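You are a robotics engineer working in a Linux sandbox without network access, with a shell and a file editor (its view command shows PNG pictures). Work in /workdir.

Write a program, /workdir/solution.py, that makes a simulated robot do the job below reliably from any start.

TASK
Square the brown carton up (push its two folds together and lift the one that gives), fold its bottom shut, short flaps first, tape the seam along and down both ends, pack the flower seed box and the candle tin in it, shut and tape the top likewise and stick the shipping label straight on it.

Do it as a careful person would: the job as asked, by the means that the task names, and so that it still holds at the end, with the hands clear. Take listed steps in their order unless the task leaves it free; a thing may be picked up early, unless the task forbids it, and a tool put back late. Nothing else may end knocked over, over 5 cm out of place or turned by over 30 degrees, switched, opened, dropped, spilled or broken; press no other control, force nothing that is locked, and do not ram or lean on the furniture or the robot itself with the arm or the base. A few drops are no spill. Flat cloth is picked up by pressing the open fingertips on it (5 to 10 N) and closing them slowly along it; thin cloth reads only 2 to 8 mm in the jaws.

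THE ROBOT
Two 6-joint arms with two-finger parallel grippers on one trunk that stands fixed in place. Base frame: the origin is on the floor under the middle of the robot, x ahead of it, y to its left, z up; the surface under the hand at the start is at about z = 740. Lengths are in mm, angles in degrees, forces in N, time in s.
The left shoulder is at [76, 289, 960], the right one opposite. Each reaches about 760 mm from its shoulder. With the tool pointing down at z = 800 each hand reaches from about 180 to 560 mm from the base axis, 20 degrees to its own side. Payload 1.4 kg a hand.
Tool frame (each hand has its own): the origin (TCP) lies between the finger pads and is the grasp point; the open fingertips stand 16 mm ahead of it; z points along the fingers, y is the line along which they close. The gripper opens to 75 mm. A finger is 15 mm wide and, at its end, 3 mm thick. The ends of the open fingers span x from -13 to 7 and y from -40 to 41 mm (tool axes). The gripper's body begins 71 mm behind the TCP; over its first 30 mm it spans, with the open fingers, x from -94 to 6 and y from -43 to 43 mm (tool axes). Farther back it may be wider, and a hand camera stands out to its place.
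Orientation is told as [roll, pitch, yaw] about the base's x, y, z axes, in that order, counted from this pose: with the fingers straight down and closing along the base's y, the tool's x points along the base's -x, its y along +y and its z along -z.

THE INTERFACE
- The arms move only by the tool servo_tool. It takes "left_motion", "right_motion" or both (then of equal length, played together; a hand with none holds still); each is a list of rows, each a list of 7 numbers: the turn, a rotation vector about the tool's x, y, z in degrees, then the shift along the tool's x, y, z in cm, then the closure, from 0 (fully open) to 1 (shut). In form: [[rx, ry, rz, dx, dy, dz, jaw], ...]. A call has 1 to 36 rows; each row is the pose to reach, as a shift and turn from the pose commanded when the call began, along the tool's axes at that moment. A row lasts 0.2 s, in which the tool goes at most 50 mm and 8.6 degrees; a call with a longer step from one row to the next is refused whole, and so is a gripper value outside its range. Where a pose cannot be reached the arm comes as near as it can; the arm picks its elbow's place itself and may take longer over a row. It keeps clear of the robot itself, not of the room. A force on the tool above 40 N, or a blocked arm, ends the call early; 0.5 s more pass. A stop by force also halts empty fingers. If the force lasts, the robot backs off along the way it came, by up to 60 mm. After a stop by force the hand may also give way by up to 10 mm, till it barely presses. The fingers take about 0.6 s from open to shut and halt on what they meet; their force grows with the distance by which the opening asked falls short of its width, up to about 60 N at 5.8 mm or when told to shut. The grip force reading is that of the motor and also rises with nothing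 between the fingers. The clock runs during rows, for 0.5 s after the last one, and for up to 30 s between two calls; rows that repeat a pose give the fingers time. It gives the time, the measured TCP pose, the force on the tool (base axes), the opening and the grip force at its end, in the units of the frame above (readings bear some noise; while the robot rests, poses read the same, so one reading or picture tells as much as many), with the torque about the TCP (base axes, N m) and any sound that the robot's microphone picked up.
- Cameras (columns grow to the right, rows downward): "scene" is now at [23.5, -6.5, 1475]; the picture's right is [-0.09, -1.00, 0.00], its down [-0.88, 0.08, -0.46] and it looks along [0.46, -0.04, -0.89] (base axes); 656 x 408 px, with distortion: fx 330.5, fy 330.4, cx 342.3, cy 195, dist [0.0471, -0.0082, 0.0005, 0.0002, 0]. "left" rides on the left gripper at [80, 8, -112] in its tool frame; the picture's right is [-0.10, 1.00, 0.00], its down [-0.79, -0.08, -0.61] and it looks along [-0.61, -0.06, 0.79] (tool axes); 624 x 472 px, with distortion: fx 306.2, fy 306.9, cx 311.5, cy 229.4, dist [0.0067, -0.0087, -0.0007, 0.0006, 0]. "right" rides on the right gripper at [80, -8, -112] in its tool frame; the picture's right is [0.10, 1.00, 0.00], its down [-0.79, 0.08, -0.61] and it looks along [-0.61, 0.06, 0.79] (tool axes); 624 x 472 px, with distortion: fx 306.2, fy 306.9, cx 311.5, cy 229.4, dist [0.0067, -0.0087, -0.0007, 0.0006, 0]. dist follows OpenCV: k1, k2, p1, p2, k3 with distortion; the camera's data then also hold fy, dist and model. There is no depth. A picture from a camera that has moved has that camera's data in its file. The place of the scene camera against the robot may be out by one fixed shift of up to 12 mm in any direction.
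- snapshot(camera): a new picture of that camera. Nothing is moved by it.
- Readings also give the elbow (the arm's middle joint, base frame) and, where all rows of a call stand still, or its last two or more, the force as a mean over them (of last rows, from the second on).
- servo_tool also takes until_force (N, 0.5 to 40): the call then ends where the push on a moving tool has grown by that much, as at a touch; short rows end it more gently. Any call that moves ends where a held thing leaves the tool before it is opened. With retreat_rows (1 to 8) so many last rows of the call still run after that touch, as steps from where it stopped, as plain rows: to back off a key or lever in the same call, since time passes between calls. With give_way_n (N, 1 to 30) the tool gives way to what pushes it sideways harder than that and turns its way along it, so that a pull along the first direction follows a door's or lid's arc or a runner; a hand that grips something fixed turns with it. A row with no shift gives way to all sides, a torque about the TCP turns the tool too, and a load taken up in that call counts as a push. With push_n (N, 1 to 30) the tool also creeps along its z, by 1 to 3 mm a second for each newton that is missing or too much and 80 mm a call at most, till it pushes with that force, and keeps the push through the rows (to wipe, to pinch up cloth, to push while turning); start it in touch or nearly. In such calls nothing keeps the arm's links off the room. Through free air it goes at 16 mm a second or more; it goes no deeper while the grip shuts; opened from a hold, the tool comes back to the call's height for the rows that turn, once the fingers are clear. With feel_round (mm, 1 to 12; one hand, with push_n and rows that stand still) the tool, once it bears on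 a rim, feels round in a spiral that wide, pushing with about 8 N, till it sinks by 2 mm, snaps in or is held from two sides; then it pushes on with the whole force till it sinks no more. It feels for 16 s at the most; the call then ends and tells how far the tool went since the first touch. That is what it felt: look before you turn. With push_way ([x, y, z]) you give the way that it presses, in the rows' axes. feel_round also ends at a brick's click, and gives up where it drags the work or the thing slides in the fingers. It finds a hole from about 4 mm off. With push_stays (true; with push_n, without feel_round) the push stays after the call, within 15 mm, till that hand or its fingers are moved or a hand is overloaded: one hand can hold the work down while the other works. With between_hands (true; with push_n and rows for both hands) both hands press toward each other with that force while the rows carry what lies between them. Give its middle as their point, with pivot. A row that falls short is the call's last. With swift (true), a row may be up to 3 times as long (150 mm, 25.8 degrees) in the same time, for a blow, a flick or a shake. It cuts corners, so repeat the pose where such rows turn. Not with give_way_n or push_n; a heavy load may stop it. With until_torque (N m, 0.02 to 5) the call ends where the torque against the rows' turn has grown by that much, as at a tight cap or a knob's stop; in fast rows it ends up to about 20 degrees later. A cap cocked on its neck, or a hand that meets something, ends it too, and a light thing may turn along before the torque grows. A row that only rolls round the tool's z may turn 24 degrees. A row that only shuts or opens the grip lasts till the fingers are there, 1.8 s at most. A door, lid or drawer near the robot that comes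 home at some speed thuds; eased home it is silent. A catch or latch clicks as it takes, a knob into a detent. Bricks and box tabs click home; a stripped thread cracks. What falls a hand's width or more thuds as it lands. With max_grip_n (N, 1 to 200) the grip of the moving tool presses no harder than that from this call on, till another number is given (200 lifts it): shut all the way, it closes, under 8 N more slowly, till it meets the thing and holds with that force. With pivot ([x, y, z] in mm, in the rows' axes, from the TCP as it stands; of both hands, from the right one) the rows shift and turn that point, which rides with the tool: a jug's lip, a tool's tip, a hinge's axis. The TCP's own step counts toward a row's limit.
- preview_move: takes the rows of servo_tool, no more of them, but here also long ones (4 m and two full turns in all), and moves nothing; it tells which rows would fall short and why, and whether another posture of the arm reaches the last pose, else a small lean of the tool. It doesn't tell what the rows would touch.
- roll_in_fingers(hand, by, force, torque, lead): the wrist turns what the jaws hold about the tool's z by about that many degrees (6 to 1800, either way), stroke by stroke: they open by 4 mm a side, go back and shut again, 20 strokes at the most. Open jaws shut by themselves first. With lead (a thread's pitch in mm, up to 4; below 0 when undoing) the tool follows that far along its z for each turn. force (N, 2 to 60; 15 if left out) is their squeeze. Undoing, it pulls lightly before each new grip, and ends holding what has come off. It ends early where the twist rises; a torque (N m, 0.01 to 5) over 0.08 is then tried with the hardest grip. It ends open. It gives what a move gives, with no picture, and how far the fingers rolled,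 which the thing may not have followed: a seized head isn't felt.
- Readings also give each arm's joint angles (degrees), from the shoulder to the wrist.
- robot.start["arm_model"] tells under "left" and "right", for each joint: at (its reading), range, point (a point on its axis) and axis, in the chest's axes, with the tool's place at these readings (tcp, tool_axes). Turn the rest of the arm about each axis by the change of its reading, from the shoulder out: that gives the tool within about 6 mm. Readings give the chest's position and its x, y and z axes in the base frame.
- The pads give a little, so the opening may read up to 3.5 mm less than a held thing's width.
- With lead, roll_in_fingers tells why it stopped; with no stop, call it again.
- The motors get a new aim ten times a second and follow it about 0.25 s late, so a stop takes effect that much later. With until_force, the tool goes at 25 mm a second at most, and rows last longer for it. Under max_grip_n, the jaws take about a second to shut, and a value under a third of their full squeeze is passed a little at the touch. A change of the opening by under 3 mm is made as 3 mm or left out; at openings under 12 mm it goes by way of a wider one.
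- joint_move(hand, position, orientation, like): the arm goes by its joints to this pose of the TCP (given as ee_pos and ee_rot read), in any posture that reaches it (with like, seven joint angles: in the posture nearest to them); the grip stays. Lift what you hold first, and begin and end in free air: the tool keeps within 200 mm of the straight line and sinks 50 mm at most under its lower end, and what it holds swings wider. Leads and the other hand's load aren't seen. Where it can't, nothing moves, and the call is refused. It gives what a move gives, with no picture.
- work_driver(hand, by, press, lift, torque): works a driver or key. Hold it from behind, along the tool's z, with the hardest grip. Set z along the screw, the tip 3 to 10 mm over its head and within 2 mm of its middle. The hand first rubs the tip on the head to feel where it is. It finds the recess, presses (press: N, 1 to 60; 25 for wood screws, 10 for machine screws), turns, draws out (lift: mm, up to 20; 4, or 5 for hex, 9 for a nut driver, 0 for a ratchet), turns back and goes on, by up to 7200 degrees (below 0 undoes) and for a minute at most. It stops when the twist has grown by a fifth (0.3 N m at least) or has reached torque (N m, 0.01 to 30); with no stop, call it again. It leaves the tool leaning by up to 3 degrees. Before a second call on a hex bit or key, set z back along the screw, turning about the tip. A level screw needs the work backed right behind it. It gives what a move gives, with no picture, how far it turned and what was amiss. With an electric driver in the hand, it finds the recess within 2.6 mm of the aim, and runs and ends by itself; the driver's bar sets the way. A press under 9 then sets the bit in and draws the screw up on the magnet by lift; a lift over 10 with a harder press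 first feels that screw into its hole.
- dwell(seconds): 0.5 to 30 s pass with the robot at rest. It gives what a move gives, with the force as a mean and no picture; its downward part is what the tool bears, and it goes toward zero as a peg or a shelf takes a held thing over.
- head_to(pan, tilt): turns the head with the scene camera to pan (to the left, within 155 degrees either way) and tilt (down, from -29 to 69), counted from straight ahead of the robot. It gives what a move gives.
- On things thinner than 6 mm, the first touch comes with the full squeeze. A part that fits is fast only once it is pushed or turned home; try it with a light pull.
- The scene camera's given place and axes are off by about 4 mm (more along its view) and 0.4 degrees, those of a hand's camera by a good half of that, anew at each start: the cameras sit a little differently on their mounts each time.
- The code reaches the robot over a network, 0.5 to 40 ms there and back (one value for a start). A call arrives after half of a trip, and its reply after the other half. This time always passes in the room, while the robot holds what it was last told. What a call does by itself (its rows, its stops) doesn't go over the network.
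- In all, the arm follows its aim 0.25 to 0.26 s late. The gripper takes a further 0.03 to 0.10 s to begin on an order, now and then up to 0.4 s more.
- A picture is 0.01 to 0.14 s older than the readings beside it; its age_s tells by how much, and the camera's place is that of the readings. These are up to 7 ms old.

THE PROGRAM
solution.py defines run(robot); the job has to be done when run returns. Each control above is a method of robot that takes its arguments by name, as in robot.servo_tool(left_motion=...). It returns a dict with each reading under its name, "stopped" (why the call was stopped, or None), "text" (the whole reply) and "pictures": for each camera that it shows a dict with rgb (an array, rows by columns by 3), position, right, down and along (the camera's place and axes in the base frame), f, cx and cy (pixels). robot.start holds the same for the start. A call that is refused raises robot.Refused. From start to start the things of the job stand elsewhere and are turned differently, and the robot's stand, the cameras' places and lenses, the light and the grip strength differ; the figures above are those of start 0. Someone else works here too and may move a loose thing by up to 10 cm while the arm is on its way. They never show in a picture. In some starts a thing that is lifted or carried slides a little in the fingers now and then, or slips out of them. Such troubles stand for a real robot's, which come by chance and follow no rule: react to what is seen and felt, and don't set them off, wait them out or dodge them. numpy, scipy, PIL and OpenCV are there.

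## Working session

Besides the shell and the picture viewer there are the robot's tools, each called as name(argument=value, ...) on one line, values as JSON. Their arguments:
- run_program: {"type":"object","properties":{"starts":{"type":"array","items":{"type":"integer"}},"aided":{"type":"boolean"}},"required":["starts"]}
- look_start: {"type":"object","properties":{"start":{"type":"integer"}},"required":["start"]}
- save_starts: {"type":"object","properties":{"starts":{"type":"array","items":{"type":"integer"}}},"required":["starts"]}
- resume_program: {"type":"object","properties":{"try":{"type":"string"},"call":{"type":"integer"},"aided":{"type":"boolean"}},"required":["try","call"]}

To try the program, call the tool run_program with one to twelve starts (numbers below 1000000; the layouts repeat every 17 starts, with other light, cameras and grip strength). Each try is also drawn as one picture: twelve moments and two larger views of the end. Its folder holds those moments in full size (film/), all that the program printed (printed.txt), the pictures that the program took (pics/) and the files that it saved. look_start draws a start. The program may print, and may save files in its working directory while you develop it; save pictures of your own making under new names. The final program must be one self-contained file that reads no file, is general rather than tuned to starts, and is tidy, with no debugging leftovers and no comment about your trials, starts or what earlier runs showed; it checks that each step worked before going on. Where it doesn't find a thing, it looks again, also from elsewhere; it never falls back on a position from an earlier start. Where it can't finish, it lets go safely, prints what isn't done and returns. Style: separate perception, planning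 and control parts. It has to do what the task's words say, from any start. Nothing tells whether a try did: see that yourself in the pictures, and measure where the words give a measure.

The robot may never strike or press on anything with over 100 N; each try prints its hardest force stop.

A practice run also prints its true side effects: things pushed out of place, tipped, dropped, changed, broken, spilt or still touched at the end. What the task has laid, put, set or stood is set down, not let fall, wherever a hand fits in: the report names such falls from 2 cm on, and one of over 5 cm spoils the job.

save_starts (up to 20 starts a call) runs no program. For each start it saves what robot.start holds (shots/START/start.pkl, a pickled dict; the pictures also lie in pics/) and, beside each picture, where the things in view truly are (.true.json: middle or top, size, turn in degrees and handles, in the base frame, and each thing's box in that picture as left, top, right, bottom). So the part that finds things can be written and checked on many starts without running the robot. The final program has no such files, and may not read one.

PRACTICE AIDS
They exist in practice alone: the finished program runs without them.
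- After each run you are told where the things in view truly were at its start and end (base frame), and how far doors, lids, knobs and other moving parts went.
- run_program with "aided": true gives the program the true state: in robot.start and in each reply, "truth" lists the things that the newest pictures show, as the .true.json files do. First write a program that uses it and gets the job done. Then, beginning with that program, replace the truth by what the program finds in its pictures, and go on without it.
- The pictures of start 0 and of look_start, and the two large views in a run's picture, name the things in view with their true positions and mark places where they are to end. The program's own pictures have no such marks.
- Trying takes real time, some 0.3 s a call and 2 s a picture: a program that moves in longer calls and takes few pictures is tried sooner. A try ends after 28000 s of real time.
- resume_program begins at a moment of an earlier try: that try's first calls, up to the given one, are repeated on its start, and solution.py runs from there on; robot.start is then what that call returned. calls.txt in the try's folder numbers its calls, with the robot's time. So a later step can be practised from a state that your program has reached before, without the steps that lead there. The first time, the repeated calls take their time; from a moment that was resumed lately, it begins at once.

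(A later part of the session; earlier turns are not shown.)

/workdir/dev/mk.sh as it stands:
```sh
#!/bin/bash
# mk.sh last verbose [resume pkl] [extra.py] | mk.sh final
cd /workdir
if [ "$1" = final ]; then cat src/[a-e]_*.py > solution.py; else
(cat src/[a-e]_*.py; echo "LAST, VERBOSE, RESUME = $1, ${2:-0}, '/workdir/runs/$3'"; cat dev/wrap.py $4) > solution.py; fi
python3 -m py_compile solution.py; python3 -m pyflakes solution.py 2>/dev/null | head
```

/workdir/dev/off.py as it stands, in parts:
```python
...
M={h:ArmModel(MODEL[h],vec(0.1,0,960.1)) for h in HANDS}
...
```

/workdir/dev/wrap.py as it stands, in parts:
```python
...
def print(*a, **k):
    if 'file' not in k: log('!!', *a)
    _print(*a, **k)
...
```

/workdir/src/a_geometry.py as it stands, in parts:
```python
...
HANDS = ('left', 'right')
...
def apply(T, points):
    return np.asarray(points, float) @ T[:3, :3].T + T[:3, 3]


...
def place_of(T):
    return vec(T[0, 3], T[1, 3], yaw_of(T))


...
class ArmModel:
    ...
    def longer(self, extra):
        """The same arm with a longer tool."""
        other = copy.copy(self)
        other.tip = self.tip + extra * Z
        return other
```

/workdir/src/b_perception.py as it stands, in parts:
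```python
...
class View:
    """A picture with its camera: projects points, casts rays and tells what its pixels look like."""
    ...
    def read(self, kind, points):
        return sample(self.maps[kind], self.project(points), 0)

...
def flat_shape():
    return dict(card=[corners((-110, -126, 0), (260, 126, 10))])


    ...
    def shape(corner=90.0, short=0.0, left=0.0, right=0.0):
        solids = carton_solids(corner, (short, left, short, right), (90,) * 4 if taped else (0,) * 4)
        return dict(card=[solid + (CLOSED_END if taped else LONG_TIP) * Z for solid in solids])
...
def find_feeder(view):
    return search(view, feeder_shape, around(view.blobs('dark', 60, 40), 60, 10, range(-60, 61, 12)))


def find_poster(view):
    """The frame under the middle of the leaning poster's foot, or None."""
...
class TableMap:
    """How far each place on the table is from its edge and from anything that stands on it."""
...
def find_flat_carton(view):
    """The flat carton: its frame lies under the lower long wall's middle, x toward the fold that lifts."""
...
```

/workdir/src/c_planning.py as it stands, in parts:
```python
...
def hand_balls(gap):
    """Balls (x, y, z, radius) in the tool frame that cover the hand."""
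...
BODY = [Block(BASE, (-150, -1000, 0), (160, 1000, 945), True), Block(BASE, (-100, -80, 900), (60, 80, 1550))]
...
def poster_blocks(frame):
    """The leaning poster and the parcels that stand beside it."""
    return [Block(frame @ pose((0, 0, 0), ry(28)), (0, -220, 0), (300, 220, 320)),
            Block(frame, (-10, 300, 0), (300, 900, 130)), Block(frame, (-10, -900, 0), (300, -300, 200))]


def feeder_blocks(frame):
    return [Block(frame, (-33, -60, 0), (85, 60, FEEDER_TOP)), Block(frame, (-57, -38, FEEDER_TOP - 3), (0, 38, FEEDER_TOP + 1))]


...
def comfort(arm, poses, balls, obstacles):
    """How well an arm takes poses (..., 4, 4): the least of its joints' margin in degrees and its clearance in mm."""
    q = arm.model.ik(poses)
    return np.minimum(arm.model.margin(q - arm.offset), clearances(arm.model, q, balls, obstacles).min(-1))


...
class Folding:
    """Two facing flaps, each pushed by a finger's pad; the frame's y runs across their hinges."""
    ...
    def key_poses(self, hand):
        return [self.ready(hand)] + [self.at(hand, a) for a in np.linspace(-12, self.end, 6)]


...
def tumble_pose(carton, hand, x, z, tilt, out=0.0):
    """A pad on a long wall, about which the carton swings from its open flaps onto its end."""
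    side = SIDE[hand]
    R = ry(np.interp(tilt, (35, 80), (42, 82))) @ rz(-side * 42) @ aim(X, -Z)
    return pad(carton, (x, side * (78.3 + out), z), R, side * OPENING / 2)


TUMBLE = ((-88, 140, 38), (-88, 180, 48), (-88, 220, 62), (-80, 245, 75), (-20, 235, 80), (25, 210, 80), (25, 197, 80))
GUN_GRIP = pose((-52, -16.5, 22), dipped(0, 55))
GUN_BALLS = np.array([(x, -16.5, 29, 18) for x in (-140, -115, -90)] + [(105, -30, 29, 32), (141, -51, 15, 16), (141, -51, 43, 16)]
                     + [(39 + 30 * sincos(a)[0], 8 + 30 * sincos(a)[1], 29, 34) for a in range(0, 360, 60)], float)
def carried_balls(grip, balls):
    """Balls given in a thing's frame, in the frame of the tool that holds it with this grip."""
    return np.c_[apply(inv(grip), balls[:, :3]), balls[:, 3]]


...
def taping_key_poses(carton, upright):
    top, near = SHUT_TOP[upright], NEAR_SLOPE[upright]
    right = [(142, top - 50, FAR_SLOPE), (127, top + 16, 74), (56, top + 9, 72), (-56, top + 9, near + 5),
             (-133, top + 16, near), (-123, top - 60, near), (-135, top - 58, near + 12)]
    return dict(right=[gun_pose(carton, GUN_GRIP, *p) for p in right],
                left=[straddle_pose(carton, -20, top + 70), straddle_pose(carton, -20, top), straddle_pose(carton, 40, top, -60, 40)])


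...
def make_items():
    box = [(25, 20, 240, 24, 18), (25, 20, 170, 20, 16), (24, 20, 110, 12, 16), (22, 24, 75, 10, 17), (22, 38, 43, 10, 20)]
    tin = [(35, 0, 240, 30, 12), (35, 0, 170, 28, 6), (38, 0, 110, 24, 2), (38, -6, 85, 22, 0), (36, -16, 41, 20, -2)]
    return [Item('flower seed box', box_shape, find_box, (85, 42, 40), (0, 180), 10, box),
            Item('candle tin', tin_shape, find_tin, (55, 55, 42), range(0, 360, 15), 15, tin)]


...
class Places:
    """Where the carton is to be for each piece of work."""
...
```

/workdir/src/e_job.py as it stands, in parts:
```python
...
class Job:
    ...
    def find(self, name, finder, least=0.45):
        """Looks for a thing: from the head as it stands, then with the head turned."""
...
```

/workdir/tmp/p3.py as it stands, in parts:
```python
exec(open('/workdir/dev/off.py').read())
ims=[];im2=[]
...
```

```bash
cd /workdir && sed -n 1,380p src/e_job.py
```

```text
# ========================================================================================= the job

class Taping:
    """One strip of tape: up the far wall, along the seam and down the near wall, the left hand holding the flaps."""

    def __init__(self, rig, carton, grip, upright, obstacles):
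        self.rig, self.carton, self.grip, self.obstacles = rig, carton, grip, obstacles
        self.top, self.near = SHUT_TOP[upright], NEAR_SLOPE[upright]
        self.bias = np.zeros(3)
        self.stuck_at = None

    def roller(self):
        return apply(inv(self.carton) @ self.rig.right.pose, self.rig.right.point)

    def roll(self, x, z, slope, push=(0, 0, 0), rows=2):
        """Moves the roller, z counted from the top, and steers it back to the seam; gives the sounds heard."""
        heard = len(self.rig.sounds)
        goal = gun_pose(self.carton, self.grip, x + self.bias[0], self.top + z + self.bias[2], slope, self.bias[1])
        self.rig.move(dict(right=goal), 10, 4, rows, push=dict(right=self.carton[:3, :3] @ vec(*push)))
        self.bias[1] = np.clip(self.bias[1] - 0.7 * self.roller()[1], -25, 25)
        return self.rig.sounds[heard:]

    def hold(self, x, heading, pitch, lift):
        rig = self.rig
        block = carton_block(self.carton, self.top + lift - 25)
        rig.travel('left', straddle_pose(self.carton, x, self.top + lift, heading, pitch), [*self.obstacles, block], OPENING)
        rig.settle('left')
        rig.move(dict(left=straddle_pose(self.carton, x, self.top + 2, heading, pitch)), 8, push=dict(left=-13 * Z))

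    def let_go(self, *way):
        self.rig.move(dict(left=shift(0, 0, 6) @ self.rig.left.goal), rows=4, push=dict(left=0 * Z))
        self.rig.move(dict(left=list(way)), 20)

    def start(self):
        block = carton_block(self.carton, self.top + 50)
        self.rig.travel('right', gun_pose(self.carton, self.grip, 150, self.top + 10, 62), [*self.obstacles, block], gentle=True)
        self.rig.settle('right')

    def far_wall(self):
        self.hold(-20, -35, 45, 75)
        self.rig.move(dict(right=gun_pose(self.carton, self.grip, 142, self.top - 50, FAR_SLOPE)), 15)
        self.rig.settle('right')
        self.roll(122, -52, FAR_SLOPE, rows=3)
        self.roll(125, -52, FAR_SLOPE, (-4.5, 0, 0), 4)
        for z in (-42, -32, -22, -12):
            self.roll(125, z, FAR_SLOPE, (-4.5, 0, 0))
        self.bias[0] = np.clip(self.roller()[0] - 122.5, -12, 12)
        self.roll(127, -10, FAR_SLOPE, rows=4)
        self.roll(127, 16, 74)
        self.roll(102, 16, 72)
        self.roll(102, 9, 72)
        self.roll(102, 9, 72, (0, 0, -5), 4)
        self.bias[2] = np.clip(self.roller()[2] - self.top - 7.5, -6, 6)
        self.stuck_at = 112.0

    def along(self, x, end):
        """Rolls along the top; where no tape is heard to come off for a while, it goes back and presses harder."""
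        force = 5.0
        while x > end:
            x = max(x - 12, end)
            slope = np.interp(x, (-76, -56, 56), (self.near + 3, self.near + 5, 72))
            if 'rip' in self.roll(x, 9, slope, (-1, 0, -force)):
                self.stuck_at = x
            elif self.stuck_at - x > 45:
                force += 2
                if force > 11:
                    raise Trouble('the tape does not come off the roll')
                self.roll(x, 18, slope, rows=3)
                x = self.stuck_at = min(self.stuck_at + 12, 102)
                self.roll(x, 18, slope)
                self.roll(x, 9, slope, (0, 0, -force), 4)

    def near_wall(self):
        self.rig.press(2, left=self.carton[:3, :3] @ vec(-3, 0, -13))
        self.roll(-102, 16, self.near, rows=4)
        for x, z in ((-133, 16), (-133, -14), (-120, -14)):
            self.roll(x, z, self.near)
        self.roll(-123, -14, self.near, (4.5, 0, 0), 4)
        for z in (-24, -34, -44, -54, -60):
            self.roll(-123, z, self.near, (4.5, 0, 0))
        for slope in self.near + np.arange(4, 25, 4):
            if 'snap' in self.roll(-123, -60, slope, (4.5, 0, 0)):
                break
        self.roll(-140, -55, slope, rows=4)
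        self.rig.move(dict(right=gun_pose(self.carton, self.grip, -160, self.top + 40, min(slope, 60))), 20)

    def lay(self):
        self.far_wall()
        self.along(102, 56)
        self.let_go(straddle_pose(self.carton, -50, self.top + 50), straddle_pose(self.carton, -20, self.top + 80, y=150))
        self.along(56, -52)
        self.hold(40, -60, 40, 40)
        self.along(-52, -100)
        self.near_wall()
        self.let_go(straddle_pose(self.carton, 20, self.top + 70, -60, 40, 100))


class Job:
    """The steps of the job. Each looks first, acts if it has to, and is called again till it sees its aim reached."""
    HEAD = (-14, 54)
    STATES = dict(lying=(lying_shape, (85,), (10,), 160), inverted=(standing_shape(False), None, (3, 10, 10, 10), 256),
                  tumbled=(tumbled_shape, (), (), 230), upright=(standing_shape(True), None, (3, 10, 10, 10), 182))

    def __init__(self, robot):
        self.rig = Rig(robot)
        self.items = make_items()
        self.tall = poster_blocks(on_table(640, -150, 0))
        self.feeder = self.gun = self.table = self.places = self.view = None
        self.state, self.carton = 'flat', None
        self.flaps = (0, 0, 0)
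        self.holding = {}
        self.squeeze, self.creep = 15.0, 20.0
        self.strips = 0

    def steps(self):
        box, tin = self.items
        return [('look over the table', self.survey), ('calibrate', self.calibrate), ('plan the places', self.plan_places),
                (f'set the {box.name} aside', lambda: self.set_aside(box)), (f'set the {tin.name} aside', lambda: self.set_aside(tin)),
                ('bring the carton within reach', self.fetch), ('calibrate at the work place', self.calibrate),
                ('square the carton up', self.square), ('stand it bottom up', self.invert),
                ('fold the bottom shut', lambda: self.fold_end(False)), ('tape the bottom', lambda: self.tape_end(False)),
                ('turn the carton over', self.turn_over),
                (f'pack the {box.name}', lambda: self.pack(box)), (f'pack the {tin.name}', lambda: self.pack(tin)),
                ('fold the top shut', lambda: self.fold_end(True)), ('tape the top', lambda: self.tape_end(True)),
                ('stick the label on', self.label)]

    # What is in the way, and looking.

    def carton_blocks(self):
        if self.carton is None:
            return []
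        if self.state == 'flat':
            return [Block(self.carton.frame, (-112, -127, 0), (262, 127, 12))]
        height = self.STATES[self.state][3]
        if self.state in ('lying', 'tumbled'):
            half = 115 if self.state == 'lying' else 80
            return [Block(self.carton.frame, (-128, -half, 0), (128, half, height))]
        return [carton_block(self.carton.frame, height - 76 * (1 - sincos(min(self.flaps))[1]))]

    def in_transit(self):
        return [LOW_THINGS, *self.tall, *self.carton_blocks()]

    def at_table(self, but=None):
        loose = [item.block() for item in self.items if item is not but and not item.packed]
        return [*self.tall, *feeder_blocks(self.feeder), *loose, *BODY]

    def go(self, hand, goal, gap=None, gentle=False):
        """Travels to a pose; the other arm makes way if it has to."""
        try:
            self.rig.travel(hand, goal, self.in_transit(), gap, gentle)
        except OutOfReach:
            self.park(OTHER[hand])
            self.rig.travel(hand, goal, self.in_transit(), gap, gentle)

    def park(self, *hands):
        for hand in sorted(hands or HANDS, key=lambda hand: -self.rig.arm[hand].goal[2, 3]):
            if apart(self.rig.arm[hand].goal, PARK[hand]) > 40:
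                self.view = None
                self.rig.travel(hand, PARK[hand], self.in_transit(), gentle=hand in self.holding)

    def overview(self):
        self.park()
        if self.view is None:
            self.view = self.rig.look()
        return self.view

    def find(self, name, finder, least=0.45):
        """Looks for a thing: from the head as it stands, then with the head turned."""
        seen = finder(self.overview())
        if seen.quality < least:
            for head in (self.HEAD, (12, 56), (-35, 52), (-10, 66)):
                self.rig.robot.head_to(pan=head[0], tilt=head[1])
                seen = finder(self.rig.look())
                if seen.quality >= least:
                    break
            self.rig.robot.head_to(pan=self.HEAD[0], tilt=self.HEAD[1])
            self.view = None
        if seen.quality < least:
            raise Trouble(f'the {name} is not to be seen')
        return seen

    def observe(self, *states):
        """Finds the carton and tells in which of these states it is."""
        fits = {}

        def finder(view):
            for state in states:
                if state == 'flat':
                    fits[state] = find_flat_carton(view)
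                    continue
                shape, extra, spread, _ = self.STATES[state]
                yaws = range(-90, 90, 6) if extra is None else range(-42, 43, 6)
                frames = around([self.carton.frame[:3, 3]], 132, 12, yaws)
                fits[state] = search(view, shape, frames, (90, *self.flaps) if extra is None else extra, spread)
            return max(fits.values(), key=lambda seen: seen.quality)

        self.carton = self.find('carton', finder)
        self.state = next(state for state in states if fits[state] is self.carton)
        return self.state

    def confirm(self):
        """With the hands about to touch the carton, checks that it still is where it was seen."""
        seen, view = self.carton, self.rig.look()
        shape = flat_shape if self.state == 'flat' else lambda: self.STATES[self.state][0](*seen.extra)
        now = refine(view, shape, seen.frame)
        if now.quality < 0.3 or apart(now.frame, seen.frame) > 16:
            raise Trouble('the carton has been moved')

    def approach(self, hand, name, shape, frame, ready, gap):
        """Goes to a pose in a thing's frame and looks at the thing from there; gives the thing's frame."""
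        for _ in range(3):
            self.go(hand, frame @ ready, gap)
            self.rig.settle(hand)
            seen = refine(self.rig.look(hand), shape, frame, margin=60)
            if seen.quality < 0.4:
                break
            found = pose(seen.frame[:3, 3], frame[:3, :3]) if shape is tin_shape else seen.frame
            if apart(found, frame) < 18:
                return found
            frame = found
        raise Trouble(f'the {name} has been moved')

    # Getting ready.

    def survey(self):
        self.rig.robot.head_to(pan=self.HEAD[0], tilt=self.HEAD[1])
        self.observe('flat')
        poster = find_poster(self.overview())
        if poster is not None:
            self.tall = poster_blocks(poster)
        return True

    def calibrate(self):
        rig = self.rig
        self.observe('flat')
        before, views = self.carton.frame, []
        for hand in HANDS:
            for goal in viewing_poses(rig.arm[hand], apply(before, (75, 0, 10)), [*self.in_transit(), *BODY], 5):
                try:
                    rig.travel(hand, goal, self.in_transit(), OPENING)
                except OutOfReach:
                    continue
                rig.come_to_rest()
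                views.append(rig.look(hand))
            self.park()
        self.observe('flat')
        if apart(self.carton.frame, before) > 4:
            raise Trouble('the carton has been moved')
        calibration = copy.copy(rig.calibration)
        _, misfit = calibration.add([self.overview(), *views], before)
        if misfit > 1.5:
            raise Trouble('the pictures of the carton do not agree')
        rig.calibration = calibration
        for hand, arm in rig.arm.items():
            offset, _, length = calibration.part(hand)
            arm.calibrate(offset, length)
        self.view.T = calibration.camera(self.view)
        return True

    def plan_places(self):
        self.observe('flat')
        self.feeder = self.find('shipping label', find_feeder).frame
        for item in self.items:
            item.frame = self.find(item.name, item.find).frame
        view = self.overview()
        poster = find_poster(view)
        if poster is not None:
            self.tall = poster_blocks(poster)
        loose = [apply(item.frame, item.shape()['thing'][0]) for item in self.items]
        self.table = TableMap(view, [apply(self.carton.frame, flat_shape()['card'][0]), *loose])
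        self.places = Places(self.rig.arm, self.table, [*self.tall, *feeder_blocks(self.feeder), *BODY], self.items)
        return True

    # The two things to be packed.

    def best_grip(self, hand, item, frame, leans, rolls):
        grips = item.grips(leans, rolls)
        options = [[frame @ grip, shift(0, 0, 70) @ frame @ grip] for grip, _, _ in grips]
        obstacles = [TABLE_TOP, *self.at_table(item), *(self.carton_blocks() if self.state != 'flat' else [])]
        best, ease = best_of(self.rig.arm[hand], options, [0.05 * lean + 0.3 * abs(roll) for _, lean, roll in grips], OPENING, obstacles)
        return grips[best][0], ease

    def pick(self, hand, item, grip):
        rig = self.rig
        item.frame = self.approach(hand, item.name, item.shape, item.frame, shift(0, 0, 70) @ grip, OPENING)
        rig.move({hand: shift(0, 0, 25) @ item.frame @ grip}, 15)
        rig.settle(hand, tries=1)
        rig.move({hand: item.frame @ grip}, 10)
        if abs(rig.grip(hand, item.force) - item.size[1] + 1.5) > 6:
            raise Trouble(f'the {item.name} is not between the fingers')
        self.holding[hand] = item, grip
        rig.arm[hand].carry(carried_balls(grip, item.balls()))
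        rig.move({hand: shift(0, 0, 100) @ item.frame @ grip}, 15)

    def release(self, hand, gap):
        self.rig.jaws(hand, gap, 5)
        self.rig.arm[hand].carry()
        del self.holding[hand]

    def free_spot(self, hand, item, grip):
        """A frame at the left of the table where this grip can set the thing down and the left hand take it again."""
        others = [other.frame[:3, 3] for other in self.items if other is not item and not other.packed]
        spots = [vec(x, y, TABLE) for x in range(240, 541, 20) for y in np.arange(self.places.busy_to + 25, 420, 20)]
        spots = [p for p in spots if all(math.dist(p, other) > 110 for other in others)]
        spots = sorted(spots, key=lambda p: 0.1 * math.dist(p[:2], (360, 220)) - min(self.table.room(p[None])[0], 60))[:40]
        frames = np.array([on_table(p[0], p[1], yaw) for p in spots for yaw in range(-180, 180, 20)])
        obstacles, balls = [TABLE_TOP, *self.at_table(item)], hand_balls(OPENING)
        down = comfort(self.rig.arm[hand], frames @ grip, balls, obstacles)
        again = np.max([comfort(self.rig.left, frames @ g, balls, obstacles) for g, _, _ in item.grips([item.lean], [0])[::3 if len(item.headings) > 2 else 1]], 0)
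        room = np.minimum(self.table.room(frames[:, :3, 3]), 60)
        return frames[np.argmax(2 * np.minimum(down, 10) + 2 * np.minimum(again, 10) + 0.5 * room - 0.002 * np.arange(len(frames)))]

    def put_down(self, hand):
        rig = self.rig
        item, grip = self.holding[hand]
        spot = self.free_spot(hand, item, grip)
        self.go(hand, shift(0, 0, 90) @ spot @ grip, gentle=True)
        rig.move({hand: shift(0, 0, 15) @ spot @ grip}, 15)
        rig.settle(hand)
        rig.move({hand: shift(0, 0, -1) @ spot @ grip}, 5)
        self.release(hand, OPENING)
        item.frame = spot
        rig.move({hand: shift(0, 0, 80) @ spot @ grip}, 20)

    def move_item(self, item):
        choices = {hand: self.best_grip(hand, item, item.frame, range(0, 51, 10), (0, -10, 10, -20, 20)) for hand in HANDS}
        hand = 'left' if choices['left'][1] > min(choices['right'][1], 4) - 1 else 'right'
        self.pick(hand, item, choices[hand][0])
        self.put_down(hand)

    def set_aside(self, item):
        item.frame = self.find(item.name, item.find).frame
        if item.frame[1, 3] > self.places.busy_to and self.best_grip('left', item, item.frame, [item.lean], [0])[1] > 5:
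            return True
        self.move_item(item)
        return False

    def pack(self, item):
        rig = self.rig
        self.observe('upright')
        if item.packed:
            seen = item.find(self.overview())
            inside = seen.frame is None or np.all(np.abs(apply(inv(self.carton.frame), seen.frame[:3, 3])[:2]) < (125, 100))
            item.packed = inside or seen.quality < 0.5
            return item.packed
        if not self.relocate(self.places.top_across):
            return False
        item.frame = self.find(item.name, item.find).frame
        grip, ease = self.best_grip('left', item, item.frame, [item.lean], [0])
        if ease < 2:
            self.move_item(item)
            return False
        self.pick('left', item, grip)
        way = [reach_in(facing(self.carton.frame, -90), *point) for point in item.way]
        self.go('left', way[0], gentle=True)
        rig.settle('left')
        self.confirm()
        for goal in way[1:]:
            rig.move(dict(left=goal), 10, 3)
            if np.linalg.norm(rig.left.lag) > 14:
                raise Trouble(f'the {item.name} does not go in')
        self.release('left', item.size[1] + 7)
        item.packed = True
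        rig.move(dict(left=way[-2::-1]), 12, 3)
        return False

    # From a flat carton to a tube that stands bottom up.

    def fetch(self):
        """Drags the flat carton to its place with a fingertip of each hand."""
        rig = self.rig
        self.observe('flat')
        start, goal = self.carton.frame, self.places.flat
        if apart(start, goal, 200) < 28:
            return True
        spots = dict(left=[(-50, 0), (-70, -50), (-85, -100)], right=[(200, 0), (220, 50), (235, 100)])
        styles = list(product(range(3), (65, 58, 50)))
        ease = {hand: np.array([comfort(arm, np.array([drag_pose(arm, frame, spots[hand][i], z, pitch) for frame in (start, goal) for z in (8, 60)]),
                                        hand_balls(0), self.at_table()).min() for i, pitch in styles]).reshape(3, 3)
                for hand, arm in rig.arm.items()}
```

```bash
cd /workdir && sed -n 381,740p src/e_job.py
```

```text
        worth = {hand: np.minimum(e, 8) - (0, 1, 3) for hand, e in ease.items()}
        i = int(np.argmax(sum(w.max(1) for w in worth.values()) - (0, 0.5, 1)))

        def at(frame, z):
            return {hand: drag_pose(arm, frame, spots[hand][i], z, (65, 58, 50)[worth[hand][i].argmax()]) for hand, arm in rig.arm.items()}

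        for hand in HANDS:
            self.go(hand, at(start, 60)[hand], 0)
        rig.move(at(start, 22), 15)
        rig.settle(*HANDS)
        self.confirm()
        rig.move(at(start, 8), rows=4, push=dict(left=-4 * Z, right=-4 * Z))
        extra = min(12 / np.linalg.norm(goal[:3, 3] - start[:3, 3]), 0.5)
        way = [at(frame, 8) for frame in line(start, blend(start, goal, 1 + extra), 10, 2.5)]
        rig.play({hand: [poses[hand] for poses in way] for hand in HANDS})
        rig.press(2, left=0 * Z, right=0 * Z)
        self.carton.frame = goal
        rig.move(at(goal, 70), 20)
        return False

    def square(self):
        """Pushes the two folds together, lifts the one that gives and bends the tube past square, as it springs back."""
        rig = self.rig
        if self.observe('flat', 'lying') == 'lying':
            corner, flat = self.carton.extra[0], self.carton.frame @ spin(-90)
            if corner > 80:
                return True
        elif apart(self.carton.frame, self.places.flat, 200) > 45:
            return self.fetch() and False
        else:
            corner, flat = 0.0, self.carton.frame
        styles = list(product((45, 38, 52), (0, 12, 24, -12), (0, -15, -30)))
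        options = [[stop_pose(flat, u, z, style) for u, z in ((-125, 60), (-113, 1), (-150, 3))] for style in styles]
        costs = [0.1 * abs(tilt - 45) + 0.05 * abs(heading) + 0.05 * abs(v) for tilt, heading, v in styles]
        style = styles[best_of(rig.left, options, costs, 0, self.at_table())[0]]
        along = flat[:3, 0]

        def stop(u, z):
            return stop_pose(flat, u, z, style)

        def begin(out):
            return arc_pose(flat, corner - 8, 150, out) if corner else lift_pose(flat, 267 + out / 4, 2 * out - 28)

        self.go('left', stop(-128, 60), 0)
        self.go('right', begin(45), 7)
        rig.move(dict(left=stop(-121, 10), right=begin(20)), 15)
        rig.settle(*HANDS)
        self.confirm()
        rig.move(dict(left=stop(-121, 1), right=begin(20 if corner else 13.5)), 3, push=dict(left=-1 * Z, right=-1 * Z))
        if not corner:
            rig.move(dict(left=stop(-113, 1), right=lift_pose(flat, 264, -1)), rows=6,
                     push=dict(left=6 * along - 2 * Z, right=-6 * along - 2 * Z))
            rig.move(dict(left=stop(-113, 1), right=lift_pose(flat, 264, 10)), rows=4,
                     push=dict(left=self.squeeze * along - 3 * Z, right=-self.squeeze * along))
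            self.squeeze = min(self.squeeze + 4, 27)
        for angle, force in ((12, 12), (25, 6), (45, 3), (70, 1), (90, 0)):
            if angle > corner:
                rig.move(dict(left=stop(-113, 1), right=arc_pose(flat, angle, np.interp(angle, (45, 90), (150, 143)))), 10,
                         push=dict(left=force * along - 4 * Z, right=-force * along))
        rig.move(dict(right=arc_pose(flat, 95, 141, 6)), rows=3, push=dict(right=-4 * Z))
        rig.move(dict(left=stop(-113, 2)), push=dict(left=0 * Z))
        rig.move(dict(left=stop(-150, 3)), 8)
        rig.move(dict(left=[stop(-190, 90), stop(-260, 150)]), 25)
        for angle in (110, 125, 137):
            rig.move(dict(right=arc_pose(flat, angle, 143)), 8, push=dict(right=-4 * Z if angle < 120 else -3 * Z))
        rig.dwell(17)
        rig.move(dict(right=[arc_pose(flat, angle, 143) for angle in (130, 115, 100, 90)]), 10, push=dict(right=-1 * Z))
        rig.move(dict(right=[arc_pose(flat, 80, 170), lift_pose(flat, 200, 200)]), 10, push=dict(right=0 * Z))
        self.state, self.carton.frame = 'lying', flat @ spin(90)
        return False

    def tip_up(self, goal, far, height):
        """Pinches the upper flap and tips the carton onto its far end; the flap stays in the hand."""
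        rig = self.rig
        tipping = Tipping(self.carton.frame, goal, far, height)
        self.go('right', tipping.before(100, 55), 45)
        rig.move(dict(right=tipping.before(96, 7)))
        rig.settle('right')
        self.confirm()
        rig.move(dict(right=[tipping.before(55, 7), tipping.at(0)]), 15)
        if not 1.5 < rig.grip('right', 15) < 7:
            raise Trouble('the flap is not between the fingers')
        rig.play(dict(right=[tipping.at(share) for share in np.linspace(0, 1, 25)[1:]]))

    def leave_flap(self, hand):
        self.rig.jaws(hand, 25)
        self.rig.move({hand: shift(0, 0, 15) @ self.rig.arm[hand].goal @ shift(0, 0, -35)}, 20)

    def invert(self):
        if self.observe('lying', 'inverted') == 'inverted':
            return True
        self.tip_up(self.places.bottom_across @ spin(90), LONG_TIP, SHORT + CARD / 2)
        self.state, self.carton.frame = 'inverted', self.places.bottom_across
        self.leave_flap('right')
        return False

    # Shutting an end.

    def relocate(self, place):
        """Tells whether the carton is at a place; if not, takes it there by a standing flap."""
        rig, start = self.rig, self.carton.frame
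        if apart(start, facing(place, yaw_of(start))) < 22:
            return True
        turn = wrap(yaw_of(place) - yaw_of(start), 180)
        goals = [pose(place[:3, 3], start[:3, :3] @ rz(a)) for a in (turn, turn - math.copysign(180, turn)) if abs(a) < 120]
        choices = list(product(goals, flap_grips(self.state == 'upright')))
        options = [[start @ grip @ shift(0, 0, -55)] + [blend(start, goal, s) @ grip for s in np.linspace(0, 1, 7)]
                   + [goal @ grip @ shift(0, 0, -50)] for goal, grip in choices]
        best = {hand: best_of(arm, options, np.zeros(len(options)), 35, [*self.tall, *BODY], 20) for hand, arm in rig.arm.items()}
        hand = max(HANDS, key=lambda hand: best[hand][1])
        goal, grip = choices[best[hand][0]]
        self.go(hand, start @ grip @ shift(0, 0, -55), 35)
        rig.settle(hand)
        self.confirm()
        rig.move({hand: start @ grip}, 15)
        if not 1.5 < rig.grip(hand, 15) < 7:
            raise Trouble('the flap is not between the fingers')
        rig.play({hand: [frame @ grip for frame in line(start, goal, 10, 4.5)]})
        self.carton.frame = goal
        self.leave_flap(hand)
        return False

    def fold(self, short, upright):
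        """Folds two facing flaps at once and holds them a while, as the creases set slowly."""
        rig = self.rig
        fold = Folding(self.carton.frame, short, upright)
        R, force = fold.frame[:3, :3], 4.0 if short else 6.0
        for hand in HANDS[::-1]:
            self.go(hand, fold.ready(hand), fold.gap(0))
        rig.settle(*HANDS, tries=1)
        self.confirm()
        rig.move({hand: fold.at(hand, -12) for hand in HANDS})
        rig.settle(*HANDS)
        marks = [a for a in (-12, 0, 10, 20, 35, 50, 65, 90, 115, 140) if a < fold.end - 8] + [fold.end]
        for begin, end in zip(marks, marks[1:]):
            angles = np.linspace(begin, end, int((end - begin) / 5) + 1)[1:]
            push = {hand: R @ (vec(0, -side, -0.3) * force if end == 10 else rx(side * (end - begin)) @ R.T @ rig.arm[hand].push)
                    for hand, side in SIDE.items()}
            rig.play({hand: [fold.at(hand, a) for a in angles] for hand in HANDS}, {hand: fold.gap(angles) for hand in HANDS}, push)
            if end > 0 and rig.insist(*HANDS, most=force + 4) > 14:
                break
        else:
            rig.dwell(self.creep if short else 6)
        back = np.linspace(end, min(end, max(end / 2, 70)) - 5, 9)[1:]
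        rig.play({hand: [fold.at(hand, a) for a in back] for hand in HANDS}, push=dict(left=0 * Z, right=0 * Z))
        rig.move({hand: fold.ready(hand) for hand in HANDS}, 20)
        return end == fold.end

    def fold_end(self, upright):
        self.observe('upright' if upright else 'inverted')
        across, along = (self.places.top_across, self.places.top_along) if upright else (self.places.bottom_across, self.places.bottom_along)
        if self.flaps[1]:
            return min(self.carton.extra[2:]) > 25
        if not self.flaps[0]:
            if self.relocate(across) and self.fold(True, upright):
                self.flaps = (88, 0, 0)
        elif self.relocate(along):
            self.flaps = (88, 50, 50) if self.fold(False, upright) else (0, 0, 0)
            self.strips = 0
        return False

    def take_gun(self):
        rig = self.rig
        self.gun = self.find('tape gun', find_gun).frame
        self.gun = self.approach('right', 'tape gun', gun_shape, self.gun, shift(0, 0, 80) @ GUN_GRIP, 55)
        rig.move(dict(right=shift(0, 0, 25) @ self.gun @ GUN_GRIP), 15)
        rig.settle('right', tries=1)
        rig.move(dict(right=self.gun @ GUN_GRIP), 10)
        rig.settle('right', tries=1)
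        if not 12 < rig.grip('right', 200) < 28:
            raise Trouble('the tape gun is not between the fingers')
        self.holding['right'] = None, GUN_GRIP
        back = inv(GUN_GRIP)
        rig.right.carry(carried_balls(GUN_GRIP, GUN_BALLS), (*apply(back, (20, -5, 28)), 4.3), apply(back, ROLLER))
        rig.move(dict(right=shift(0, 0, 110) @ self.gun @ GUN_GRIP), 15)

    def put_gun_back(self):
        rig = self.rig
        goal = self.gun @ self.holding['right'][1]
        self.go('right', shift(0, 0, 90) @ goal, gentle=True)
        rig.move(dict(right=shift(0, 0, 15) @ goal), 15)
        rig.settle('right')
        rig.move(dict(right=shift(0, 0, -1) @ goal), 4)
        rig.right.carry()
        rig.move(dict(right=goal), rows=2)
        self.release('right', 45)
        rig.move(dict(right=shift(0, 0, 80) @ goal), 20)

    def taped(self, upright):
        """Whether the flaps are seen to be shut, with tape along the seam and down the near wall."""
        carton, top, view = facing(self.carton.frame, 0), SHUT_TOP[upright], self.overview()
        seam = np.array([(x, y, top) for x in range(-100, 101, 10) for y in (-10, 10)], float)
        end = np.array([(-LONG / 2 - 2, y, top - z) for z in range(8, 30, 4) for y in (-10, 0, 10)], float)
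        shares = [tape_share(view, apply(carton, p), apply(carton, np.vstack([p + 48 * Y, p - 48 * Y]))) for p in (seam, end)]
        return min(self.carton.extra[2:]) > 72 and shares[0] > 0.8 and shares[1] > 0.5

    def tape_end(self, upright):
        self.observe('upright' if upright else 'inverted')
        if self.strips and self.taped(upright):
            return True
        if self.strips > 2:
            raise Trouble('the tape does not hold')
        self.take_gun()
        taping = Taping(self.rig, facing(self.carton.frame, 0), GUN_GRIP, upright, [LOW_THINGS, *self.tall])
        taping.start()
        self.confirm()
        self.strips += 1
        taping.lay()
        self.flaps = (88, 90, 90)
        self.put_gun_back()
        return False

    # Turning the carton over.

    def tumble(self):
        """Lifts the carton between two pads by one end, so that it swings onto the other."""
        rig, carton = self.rig, facing(self.carton.frame, 0)

        def at(*where):
            return {hand: tumble_pose(carton, hand, *where) for hand in HANDS}

        for hand in HANDS[::-1]:
            self.go(hand, at(-88, 195, 55, 18)[hand], OPENING)
        rig.move(at(-88, 115, 35, 12), 15)
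        rig.settle(*HANDS)
        self.confirm()
        rig.move(at(-88, 115, 35, -2), rows=3)
        rig.move(at(-88, 115, 35), rows=4, push={hand: -4 * side * carton[:3, 1] for hand, side in SIDE.items()})
        for where in TUMBLE:
            rig.move(at(*where), 8, 3)
        rig.move(at(25, 198, 80, 3), rows=4, push=dict(left=0 * Z, right=0 * Z))
        rig.move(at(25, 205, 80, 15), 10)
        self.state, self.carton.frame = 'tumbled', carton @ shift(35, 0, 0)
        rig.move(at(15, 260, 70, 30), 20)

    def turn_over(self):
        self.flaps = (0, 0, 0) if self.state == 'upright' else self.flaps
        state = self.observe(*dict(inverted=('inverted',), tumbled=('tumbled', 'inverted'), upright=('upright', 'tumbled'))[self.state])
        if state == 'inverted':
            self.tumble()
        elif state == 'tumbled':
            middle, place = self.places.bottom_along, self.places.top_across
            self.tip_up(middle, CLOSED_END, LONG + CARD / 2)
            grip = inv(middle) @ self.rig.right.goal
            self.state, self.carton.frame = 'upright', place
            self.rig.play(dict(right=[frame @ grip for frame in line(middle, place, 10, 4.5)]))
            self.leave_flap('right')
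        return state == 'upright'

    # The label.

    def label(self):
        rig = self.rig
        self.observe('upright')
        carton, top = facing(self.carton.frame, 0), SHUT_TOP[True]
        stuck = search(self.overview(), label_shape(top), [carton @ shift(x, y, 0) for x in range(-40, 41, 10) for y in range(-50, 51, 10)])
        if stuck.quality > 0.5:
            return True
        self.feeder = self.find('shipping label', find_feeder).frame
        choices = list(product(HANDS, (1, -1)))

        def target(hand):
            return carton @ shift(0, 30 * SIDE[hand], top)

        def ease(hand, camera):
            edge, over = self.feeder @ shift(-57, 0, FEEDER_TOP), target(hand) @ shift(-49, 0, 0)
            poses = [label_pose(frame, x, z, pitch, camera) for frame, x, z, pitch in
                     ((edge, -35, 30, 34), (edge, 0, 4, 27), (edge, -50, 130, 30), (over, 0, 80, 30), (over, -35, 17, 30))]
            return comfort(rig.arm[hand], np.array(poses), hand_balls(26), [TABLE_TOP, *self.tall, *self.carton_blocks(), *BODY]).min()

        hand, camera = max(choices, key=lambda choice: min(ease(*choice), 8) + SIDE[choice[0]] * 0.5)
        other = OTHER[hand]
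        self.feeder = self.approach(hand, 'shipping label', feeder_shape, self.feeder, label_pose(BASE, -90, FEEDER_TOP + 75, 45, camera), 26)
        edge = self.feeder @ shift(-57, 0, FEEDER_TOP)
        rig.move({hand: [label_pose(edge, -35, 30, 34, camera), label_pose(edge, -24, 6, 30, camera)]}, 20)
        rig.settle(hand)
        rig.move({hand: label_pose(edge, 0, 4, 27, camera)}, 8)
        rig.grip(hand, 15)
        rig.move({hand: [label_pose(edge, x, z, 30, camera) for x, z in ((-5, 10), (-15, 20), (-30, 40), (-45, 70), (-50, 130))]}, 6)
        rig.arm[hand].carry(np.array([(0, 0, 60, 45.0)]))
        over = target(hand) @ shift(-49, 0, 0)
        self.go(hand, label_pose(over, 0, 95, 30, camera), gentle=True)
        rig.settle(hand)
        self.confirm()
        rig.move({hand: label_pose(over, 0, 17, 30, camera)}, 6)
        rig.arm[hand].carry()

        def dab(x, y, z):
            return fingertip(target(hand), (x, y, z), dipped(70 * SIDE[hand], 62))

        def press(x, y):
            rig.move({other: [dab(x, y, 20), dab(x, y, 0)]}, 10)
            rig.press(**{other: -5 * Z})

        def lift():
            rig.press(2, **{other: 0 * Z})
            rig.move({other: shift(0, 0, 20) @ rig.arm[other].goal}, 12)

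        rig.travel(other, dab(35, 0, 40), self.in_transit(), 0)
        rig.settle(other)
        press(35, 0)
        rig.jaws(hand, 14)
        rig.move({hand: [label_pose(over, x, z, 30, camera) for x, z in ((-10, 16), (-20, 15), (-35, 18), (-45, 60))]}, 5)
        self.park(hand)
        for x, y in ((10, 0), (-15, 0), (-42, 22), (-42, -22), (45, -22), (45, 22)):
            lift()
            press(x, y)
        lift()
        return False

    # Getting out of trouble.

    def withdraw(self):
        """Lifts the hands clear of the work and sets down what they hold."""
        rig = self.rig
        for hand, arm in rig.arm.items():
            if hand in self.holding and arm.width < 8:
                self.release(hand, 30)
            if apart(arm.pose, PARK[hand]) > 60:
                arm.goal, arm.push = arm.pose, np.zeros(3)
                rig.move({hand: arm.pose}, rows=4, gaps=None if hand in self.holding else {hand: max(arm.gap, min(arm.width + 12, OPENING))})
                rig.move({hand: shift(0, 0, 50) @ arm.goal @ shift(0, 0, -30)}, 15)
        for hand, (item, _) in list(self.holding.items()):
            self.put_down(hand) if item else self.put_gun_back()
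        self.view = None
        self.park()

    def attempt(self, step):
        troubles = 0
        for _ in range(9):
            try:
                if step():
                    return True
            except Trouble as trouble:
                print('trouble:', trouble)
                troubles += 1
                for _ in range(3):
                    try:
                        self.withdraw()
                        break
                    except Trouble as more:
                        print('trouble:', more)
                if troubles > 4:
                    break
        return False


def run(robot):
    job = Job(robot)
    steps = job.steps()
    for i, (_, step) in enumerate(steps):
        if not job.attempt(step):
            print('not done:', '; '.join(name for name, _ in steps[i:]))
            return
    print('done')
```

```bash
cd /workdir && cat > tmp/sm1.py <<'E'
exec(open('dev/off.py').read())
class A:
    def __init__(s,h): s.model=M[h].longer(-3.5); s.offset=np.zeros(6)
arms={h:A(h) for h in HANDS}
for st in (0,1,3,5,6,9,10,14,15):
    log,rep,truth=pickle.load(open(f'runs/007_start{st}/log.pkl','rb'))
    v=View(rep['pictures']['scene'],'scene')
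    t=time.time()
    c=find_flat_carton(v); f=find_feeder(v); p=find_poster(v); items=make_items()
    for it in items: it.frame=it.find(v).frame
    loose=[apply(it.frame,it.shape()['thing'][0]) for it in items]
    tm=TableMap(v,[apply(c.frame,flat_shape()['card'][0]),*loose])
    obs=[*poster_blocks(p),*feeder_blocks(f.frame),*BODY]
    t1=time.time()
    P=Places(arms,tm,obs,items)
    print(st,'poster',place_of(p).round(),'feeder',place_of(f.frame).round(),[place_of(getattr(P,k)).round().astype(int).tolist() for k in ('flat','bottom_across','bottom_along','top_across','top_along')],round(P.busy_to),f'{t1-t:.1f} {time.time()-t1:.1f}s')
    out=[]
    for name,fr,short,up in (('bs',P.bottom_across,True,False),('bl',P.bottom_along,False,False),('ts',P.top_across,True,True),('tl',P.top_along,False,True)):
        F=Folding(fr,short,up); out.append((name,[int(comfort(arms[h],np.array(F.key_poses(h)),hand_balls(30),obs).min()) for h in HANDS]))
    for name,fr,up in (('tb',P.bottom_along,False),('tt',P.top_along,True)):
        k=taping_key_poses(fr,up)
        out.append((name,comfort(arms['left'],np.array(k['left']),hand_balls(75),obs).astype(int).tolist(),comfort(arms['right'],np.array(k['right']),np.vstack([hand_balls(21),carried_balls(GUN_GRIP,GUN_BALLS)]),obs).astype(int).tolist()))
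    out.append(('tum',[int(comfort(arms[h],np.array([tumble_pose(P.bottom_along,h,*p) for p in TUMBLE]),hand_balls(75),obs).min()) for h in HANDS]))
    print('   ',str(out).replace("'",'').replace(' ',''))
E
python3 tmp/sm1.py
```

```text
0 poster [ 687. -126.   -3.] feeder [539. 141. -24.] [[405, -130, -90], [400, -125, -90], [430, -110, 0], [385, -70, -90], [420, -130, 6]] 120 1.0 3.7s
    [(bs,[21,26]),(bl,[31,40]),(ts,[43,45]),(tl,[45,44]),(tb,[53,68,73],[19,8,19,14,7,8,8]),(tt,[64,67,76],[23,16,32,30,26,11,23]),(tum,[13,13])]
1 poster [ 754. -232.    1.] feeder [675.  49. -25.] [[435, -130, -90], [400, -125, -90], [430, -110, 0], [385, -70, -90], [430, -130, 6]] 120 0.9 3.8s
    [(bs,[21,26]),(bl,[31,40]),(ts,[43,45]),(tl,[44,46]),(tb,[53,68,73],[19,8,19,14,7,8,8]),(tt,[64,69,74],[20,13,31,30,27,12,24]),(tum,[13,13])]
3 poster [ 714. -186.    0.] feeder [583. -23.   0.] [[405, -130, -90], [400, -125, -90], [420, -130, 0], [385, -70, -90], [420, -140, 6]] 120 1.0 3.7s
    [(bs,[21,26]),(bl,[29,40]),(ts,[43,45]),(tl,[43,44]),(tb,[51,66,72],[18,8,23,20,14,13,17]),(tt,[63,65,63],[13,14,29,29,25,12,24]),(tum,[3,3])]
5 poster [ 804. -342.    4.] feeder [660. -50.  31.] [[435, -130, -90], [400, -125, -90], [430, -110, 0], [395, -70, -90], [430, -130, 6]] 120 0.9 3.7s
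    [(bs,[21,26]),(bl,[31,40]),(ts,[43,44]),(tl,[44,46]),(tb,[53,68,73],[19,8,19,14,7,8,8]),(tt,[64,69,74],[14,13,31,30,27,12,24]),(tum,[13,13])]
6 poster [ 647. -126.   -1.] feeder [448. 127.  37.] [[375, -170, -82], [400, -125, -90], [430, -110, 0], [385, -70, -90], [420, -130, 6]] 115 1.0 3.7s
    [(bs,[21,26]),(bl,[31,40]),(ts,[38,45]),(tl,[45,44]),(tb,[53,68,73],[19,8,19,14,7,8,8]),(tt,[64,67,74],[23,16,32,30,26,11,23]),(tum,[13,13])]
9 poster [ 804. -220.    3.] feeder [600.  66. -24.] [[435, -130, -90], [400, -125, -90], [430, -110, 0], [395, -70, -90], [430, -130, 6]] 120 0.9 3.6s
    [(bs,[21,26]),(bl,[31,40]),(ts,[43,44]),(tl,[44,46]),(tb,[53,68,73],[19,8,19,14,7,8,8]),(tt,[64,69,74],[20,13,31,30,27,12,24]),(tum,[13,13])]
10 poster [ 659. -114.    1.] feeder [516. 115.  14.] [[405, -130, -82], [400, -125, -90], [430, -110, 0], [385, -70, -90], [420, -130, 6]] 120 1.0 3.6s
    [(bs,[21,26]),(bl,[31,40]),(ts,[43,45]),(tl,[45,44]),(tb,[53,68,73],[19,8,19,14,7,8,8]),(tt,[64,67,76],[23,16,32,30,26,11,23]),(tum,[13,13])]
14 poster [ 783. -282.   -2.] feeder [660.  16.  -5.] [[435, -130, -90], [400, -125, -90], [430, -110, 0], [385, -70, -90], [430, -130, 6]] 120 1.0 3.6s
    [(bs,[21,26]),(bl,[31,40]),(ts,[43,45]),(tl,[44,46]),(tb,[53,68,73],[19,8,19,14,7,8,8]),(tt,[64,69,74],[20,13,31,30,27,12,24]),(tum,[13,13])]
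15 poster [ 628. -188.    1.] feeder [545. 196. -11.] [[405, -130, -90], [400, -125, -90], [430, -110, 0], [385, -70, -90], [420, -130, 6]] 120 1.0 3.6s
    [(bs,[21,26]),(bl,[31,40]),(ts,[43,45]),(tl,[45,44]),(tb,[53,68,73],[19,8,19,14,7,8,8]),(tt,[64,67,76],[23,16,32,30,26,11,23]),(tum,[13,13])]
```

```bash
cd /workdir && dev/mk.sh 9 0
```

```text
(no output)
```

run_program(starts=[15], aided=true)

```text
start 15: the program ran to its end; ended at 548 s after 439 calls; force stops 0; side effects: none; picture: runs/061_start15/film.png
truly, at the start (base frame, mm): brown carton middle [369.0, -47.0, 742.0], turned -66.0 degrees; flower seed box middle [374.0, 279.0, 760.0], turned -20.0 degrees; brown carton inside top [329.0, -65.0, 818.0], turned -66.0 degrees; candle tin middle [447.0, 159.0, 761.0], turned -176.0 degrees; shipping label middle [537.0, 191.0, 815.0], turned -100.0 degrees; brown carton left bottom flap middle [277.0, -50.0, 748.0], turned to 0.0 degrees (shut 90.0, open 0.0); brown carton front bottom flap middle [288.0, -84.0, 742.0], turned to 0.0 degrees (shut 90.0, open 0.0); brown carton left wall middle [355.0, -15.0, 748.0], turned to 2.0 degrees (shut 90.0, open 0.0); brown carton left top flap middle [432.0, 20.0, 748.0], turned to 0.0 degrees (shut 90.0, open 0.0); brown carton back bottom flap middle [350.0, -220.0, 751.0], turned to 0.0 degrees (shut 90.0, open 0.0); brown carton front top flap middle [450.0, -10.0, 742.0], turned to 0.0 degrees (shut 90.0, open 0.0); brown carton back wall middle [431.0, -183.0, 751.0], turned to 178.0 degrees (shut 90.0, open 0.0); brown carton back top flap middle [512.0, -147.0, 751.0], turned to 0.0 degrees (shut 90.0, open 0.0); spare tape roll middle [385.0, 405.0, 764.0], turned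 -90.0 degrees; label feeder middle [563.0, 186.0, 777.0], turned -100.0 degrees; spare printer roll middle [605.0, 375.0, 780.0], turned -90.0 degrees
truly, at the end (base frame, mm): brown carton middle [355.0, -128.0, 866.0], turned -88.0 degrees; flower seed box middle [374.0, 279.0, 760.0], turned -20.0 degrees; brown carton inside top [432.0, -126.0, 911.0], turned -88.0 degrees; candle tin middle [447.0, 159.0, 761.0], turned -176.0 degrees; shipping label middle [537.0, 191.0, 815.0], turned -100.0 degrees; spare tape roll middle [385.0, 405.0, 764.0], turned -90.0 degrees; green tape gun middle [466.0, -534.0, 769.0], turned -17.0 degrees; brown carton right bottom flap middle [435.0, -235.0, 951.0], turned to 0.1 degrees (shut 90.0, open 0.0); spare tape roll middle [465.0, -705.0, 764.0], turned -90.0 degrees; brown carton right wall middle [435.0, -235.0, 866.0], turned to 92.0 degrees (shut 90.0, open 0.0); spare printer roll middle [605.0, 375.0, 780.0], turned -90.0 degrees; brown carton right top flap middle [435.0, -235.0, 782.0], turned to 0.0 degrees (shut 90.0, open 0.0); brown carton front bottom flap middle [355.0, -128.0, 955.0], turned to 0.0 degrees (shut 90.0, open 0.0); label feeder middle [563.0, 186.0, 777.0], turned -100.0 degrees
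truly, parts that move: brown carton left bottom flap turns from 90 (shut) to 0 (open) degrees: 0 at the start, 0 to 0.2 on the way, 0.2 at the end; brown carton front bottom flap turns from 90 (shut) to 0 (open) degrees: 0 at the start, 0 to 0 on the way, 0 at the end; brown carton left wall turns from 90 (shut) to 0 (open) degrees: 2 at the start, 2 to 135 on the way, 92 at the end; brown carton left top flap turns from 90 (shut) to 0 (open) degrees: 0 at the start, 0 to 0.2 on the way, 0.2 at the end; brown carton back bottom flap turns from 90 (shut) to 0 (open) degrees: 0 at the start, -12.9 to 6.5 on the way, -0.3 at the end; brown carton front top flap turns from 90 (shut) to 0 (open) degrees: 0 at the start, 0 to 5.3 on the way, 1.3 at the end; brown carton back wall turns from 90 (shut) to 0 (open) degrees: 178 at the start, 45 to 178 on the way, 88 at the end; brown carton back top flap turns from 90 (shut) to 0 (open) degrees: 0 at the start, 0 to 0.5 on the way, 0.5 at the end
[0:0] [1:6] [2:51] [3:51] [4:51] [5:51] [6:77] trouble: the carton has been moved
[7:170] trouble: stopped in row 4 (right hand): the held thing left the tool
[8:419] end [439, 547.9]
```

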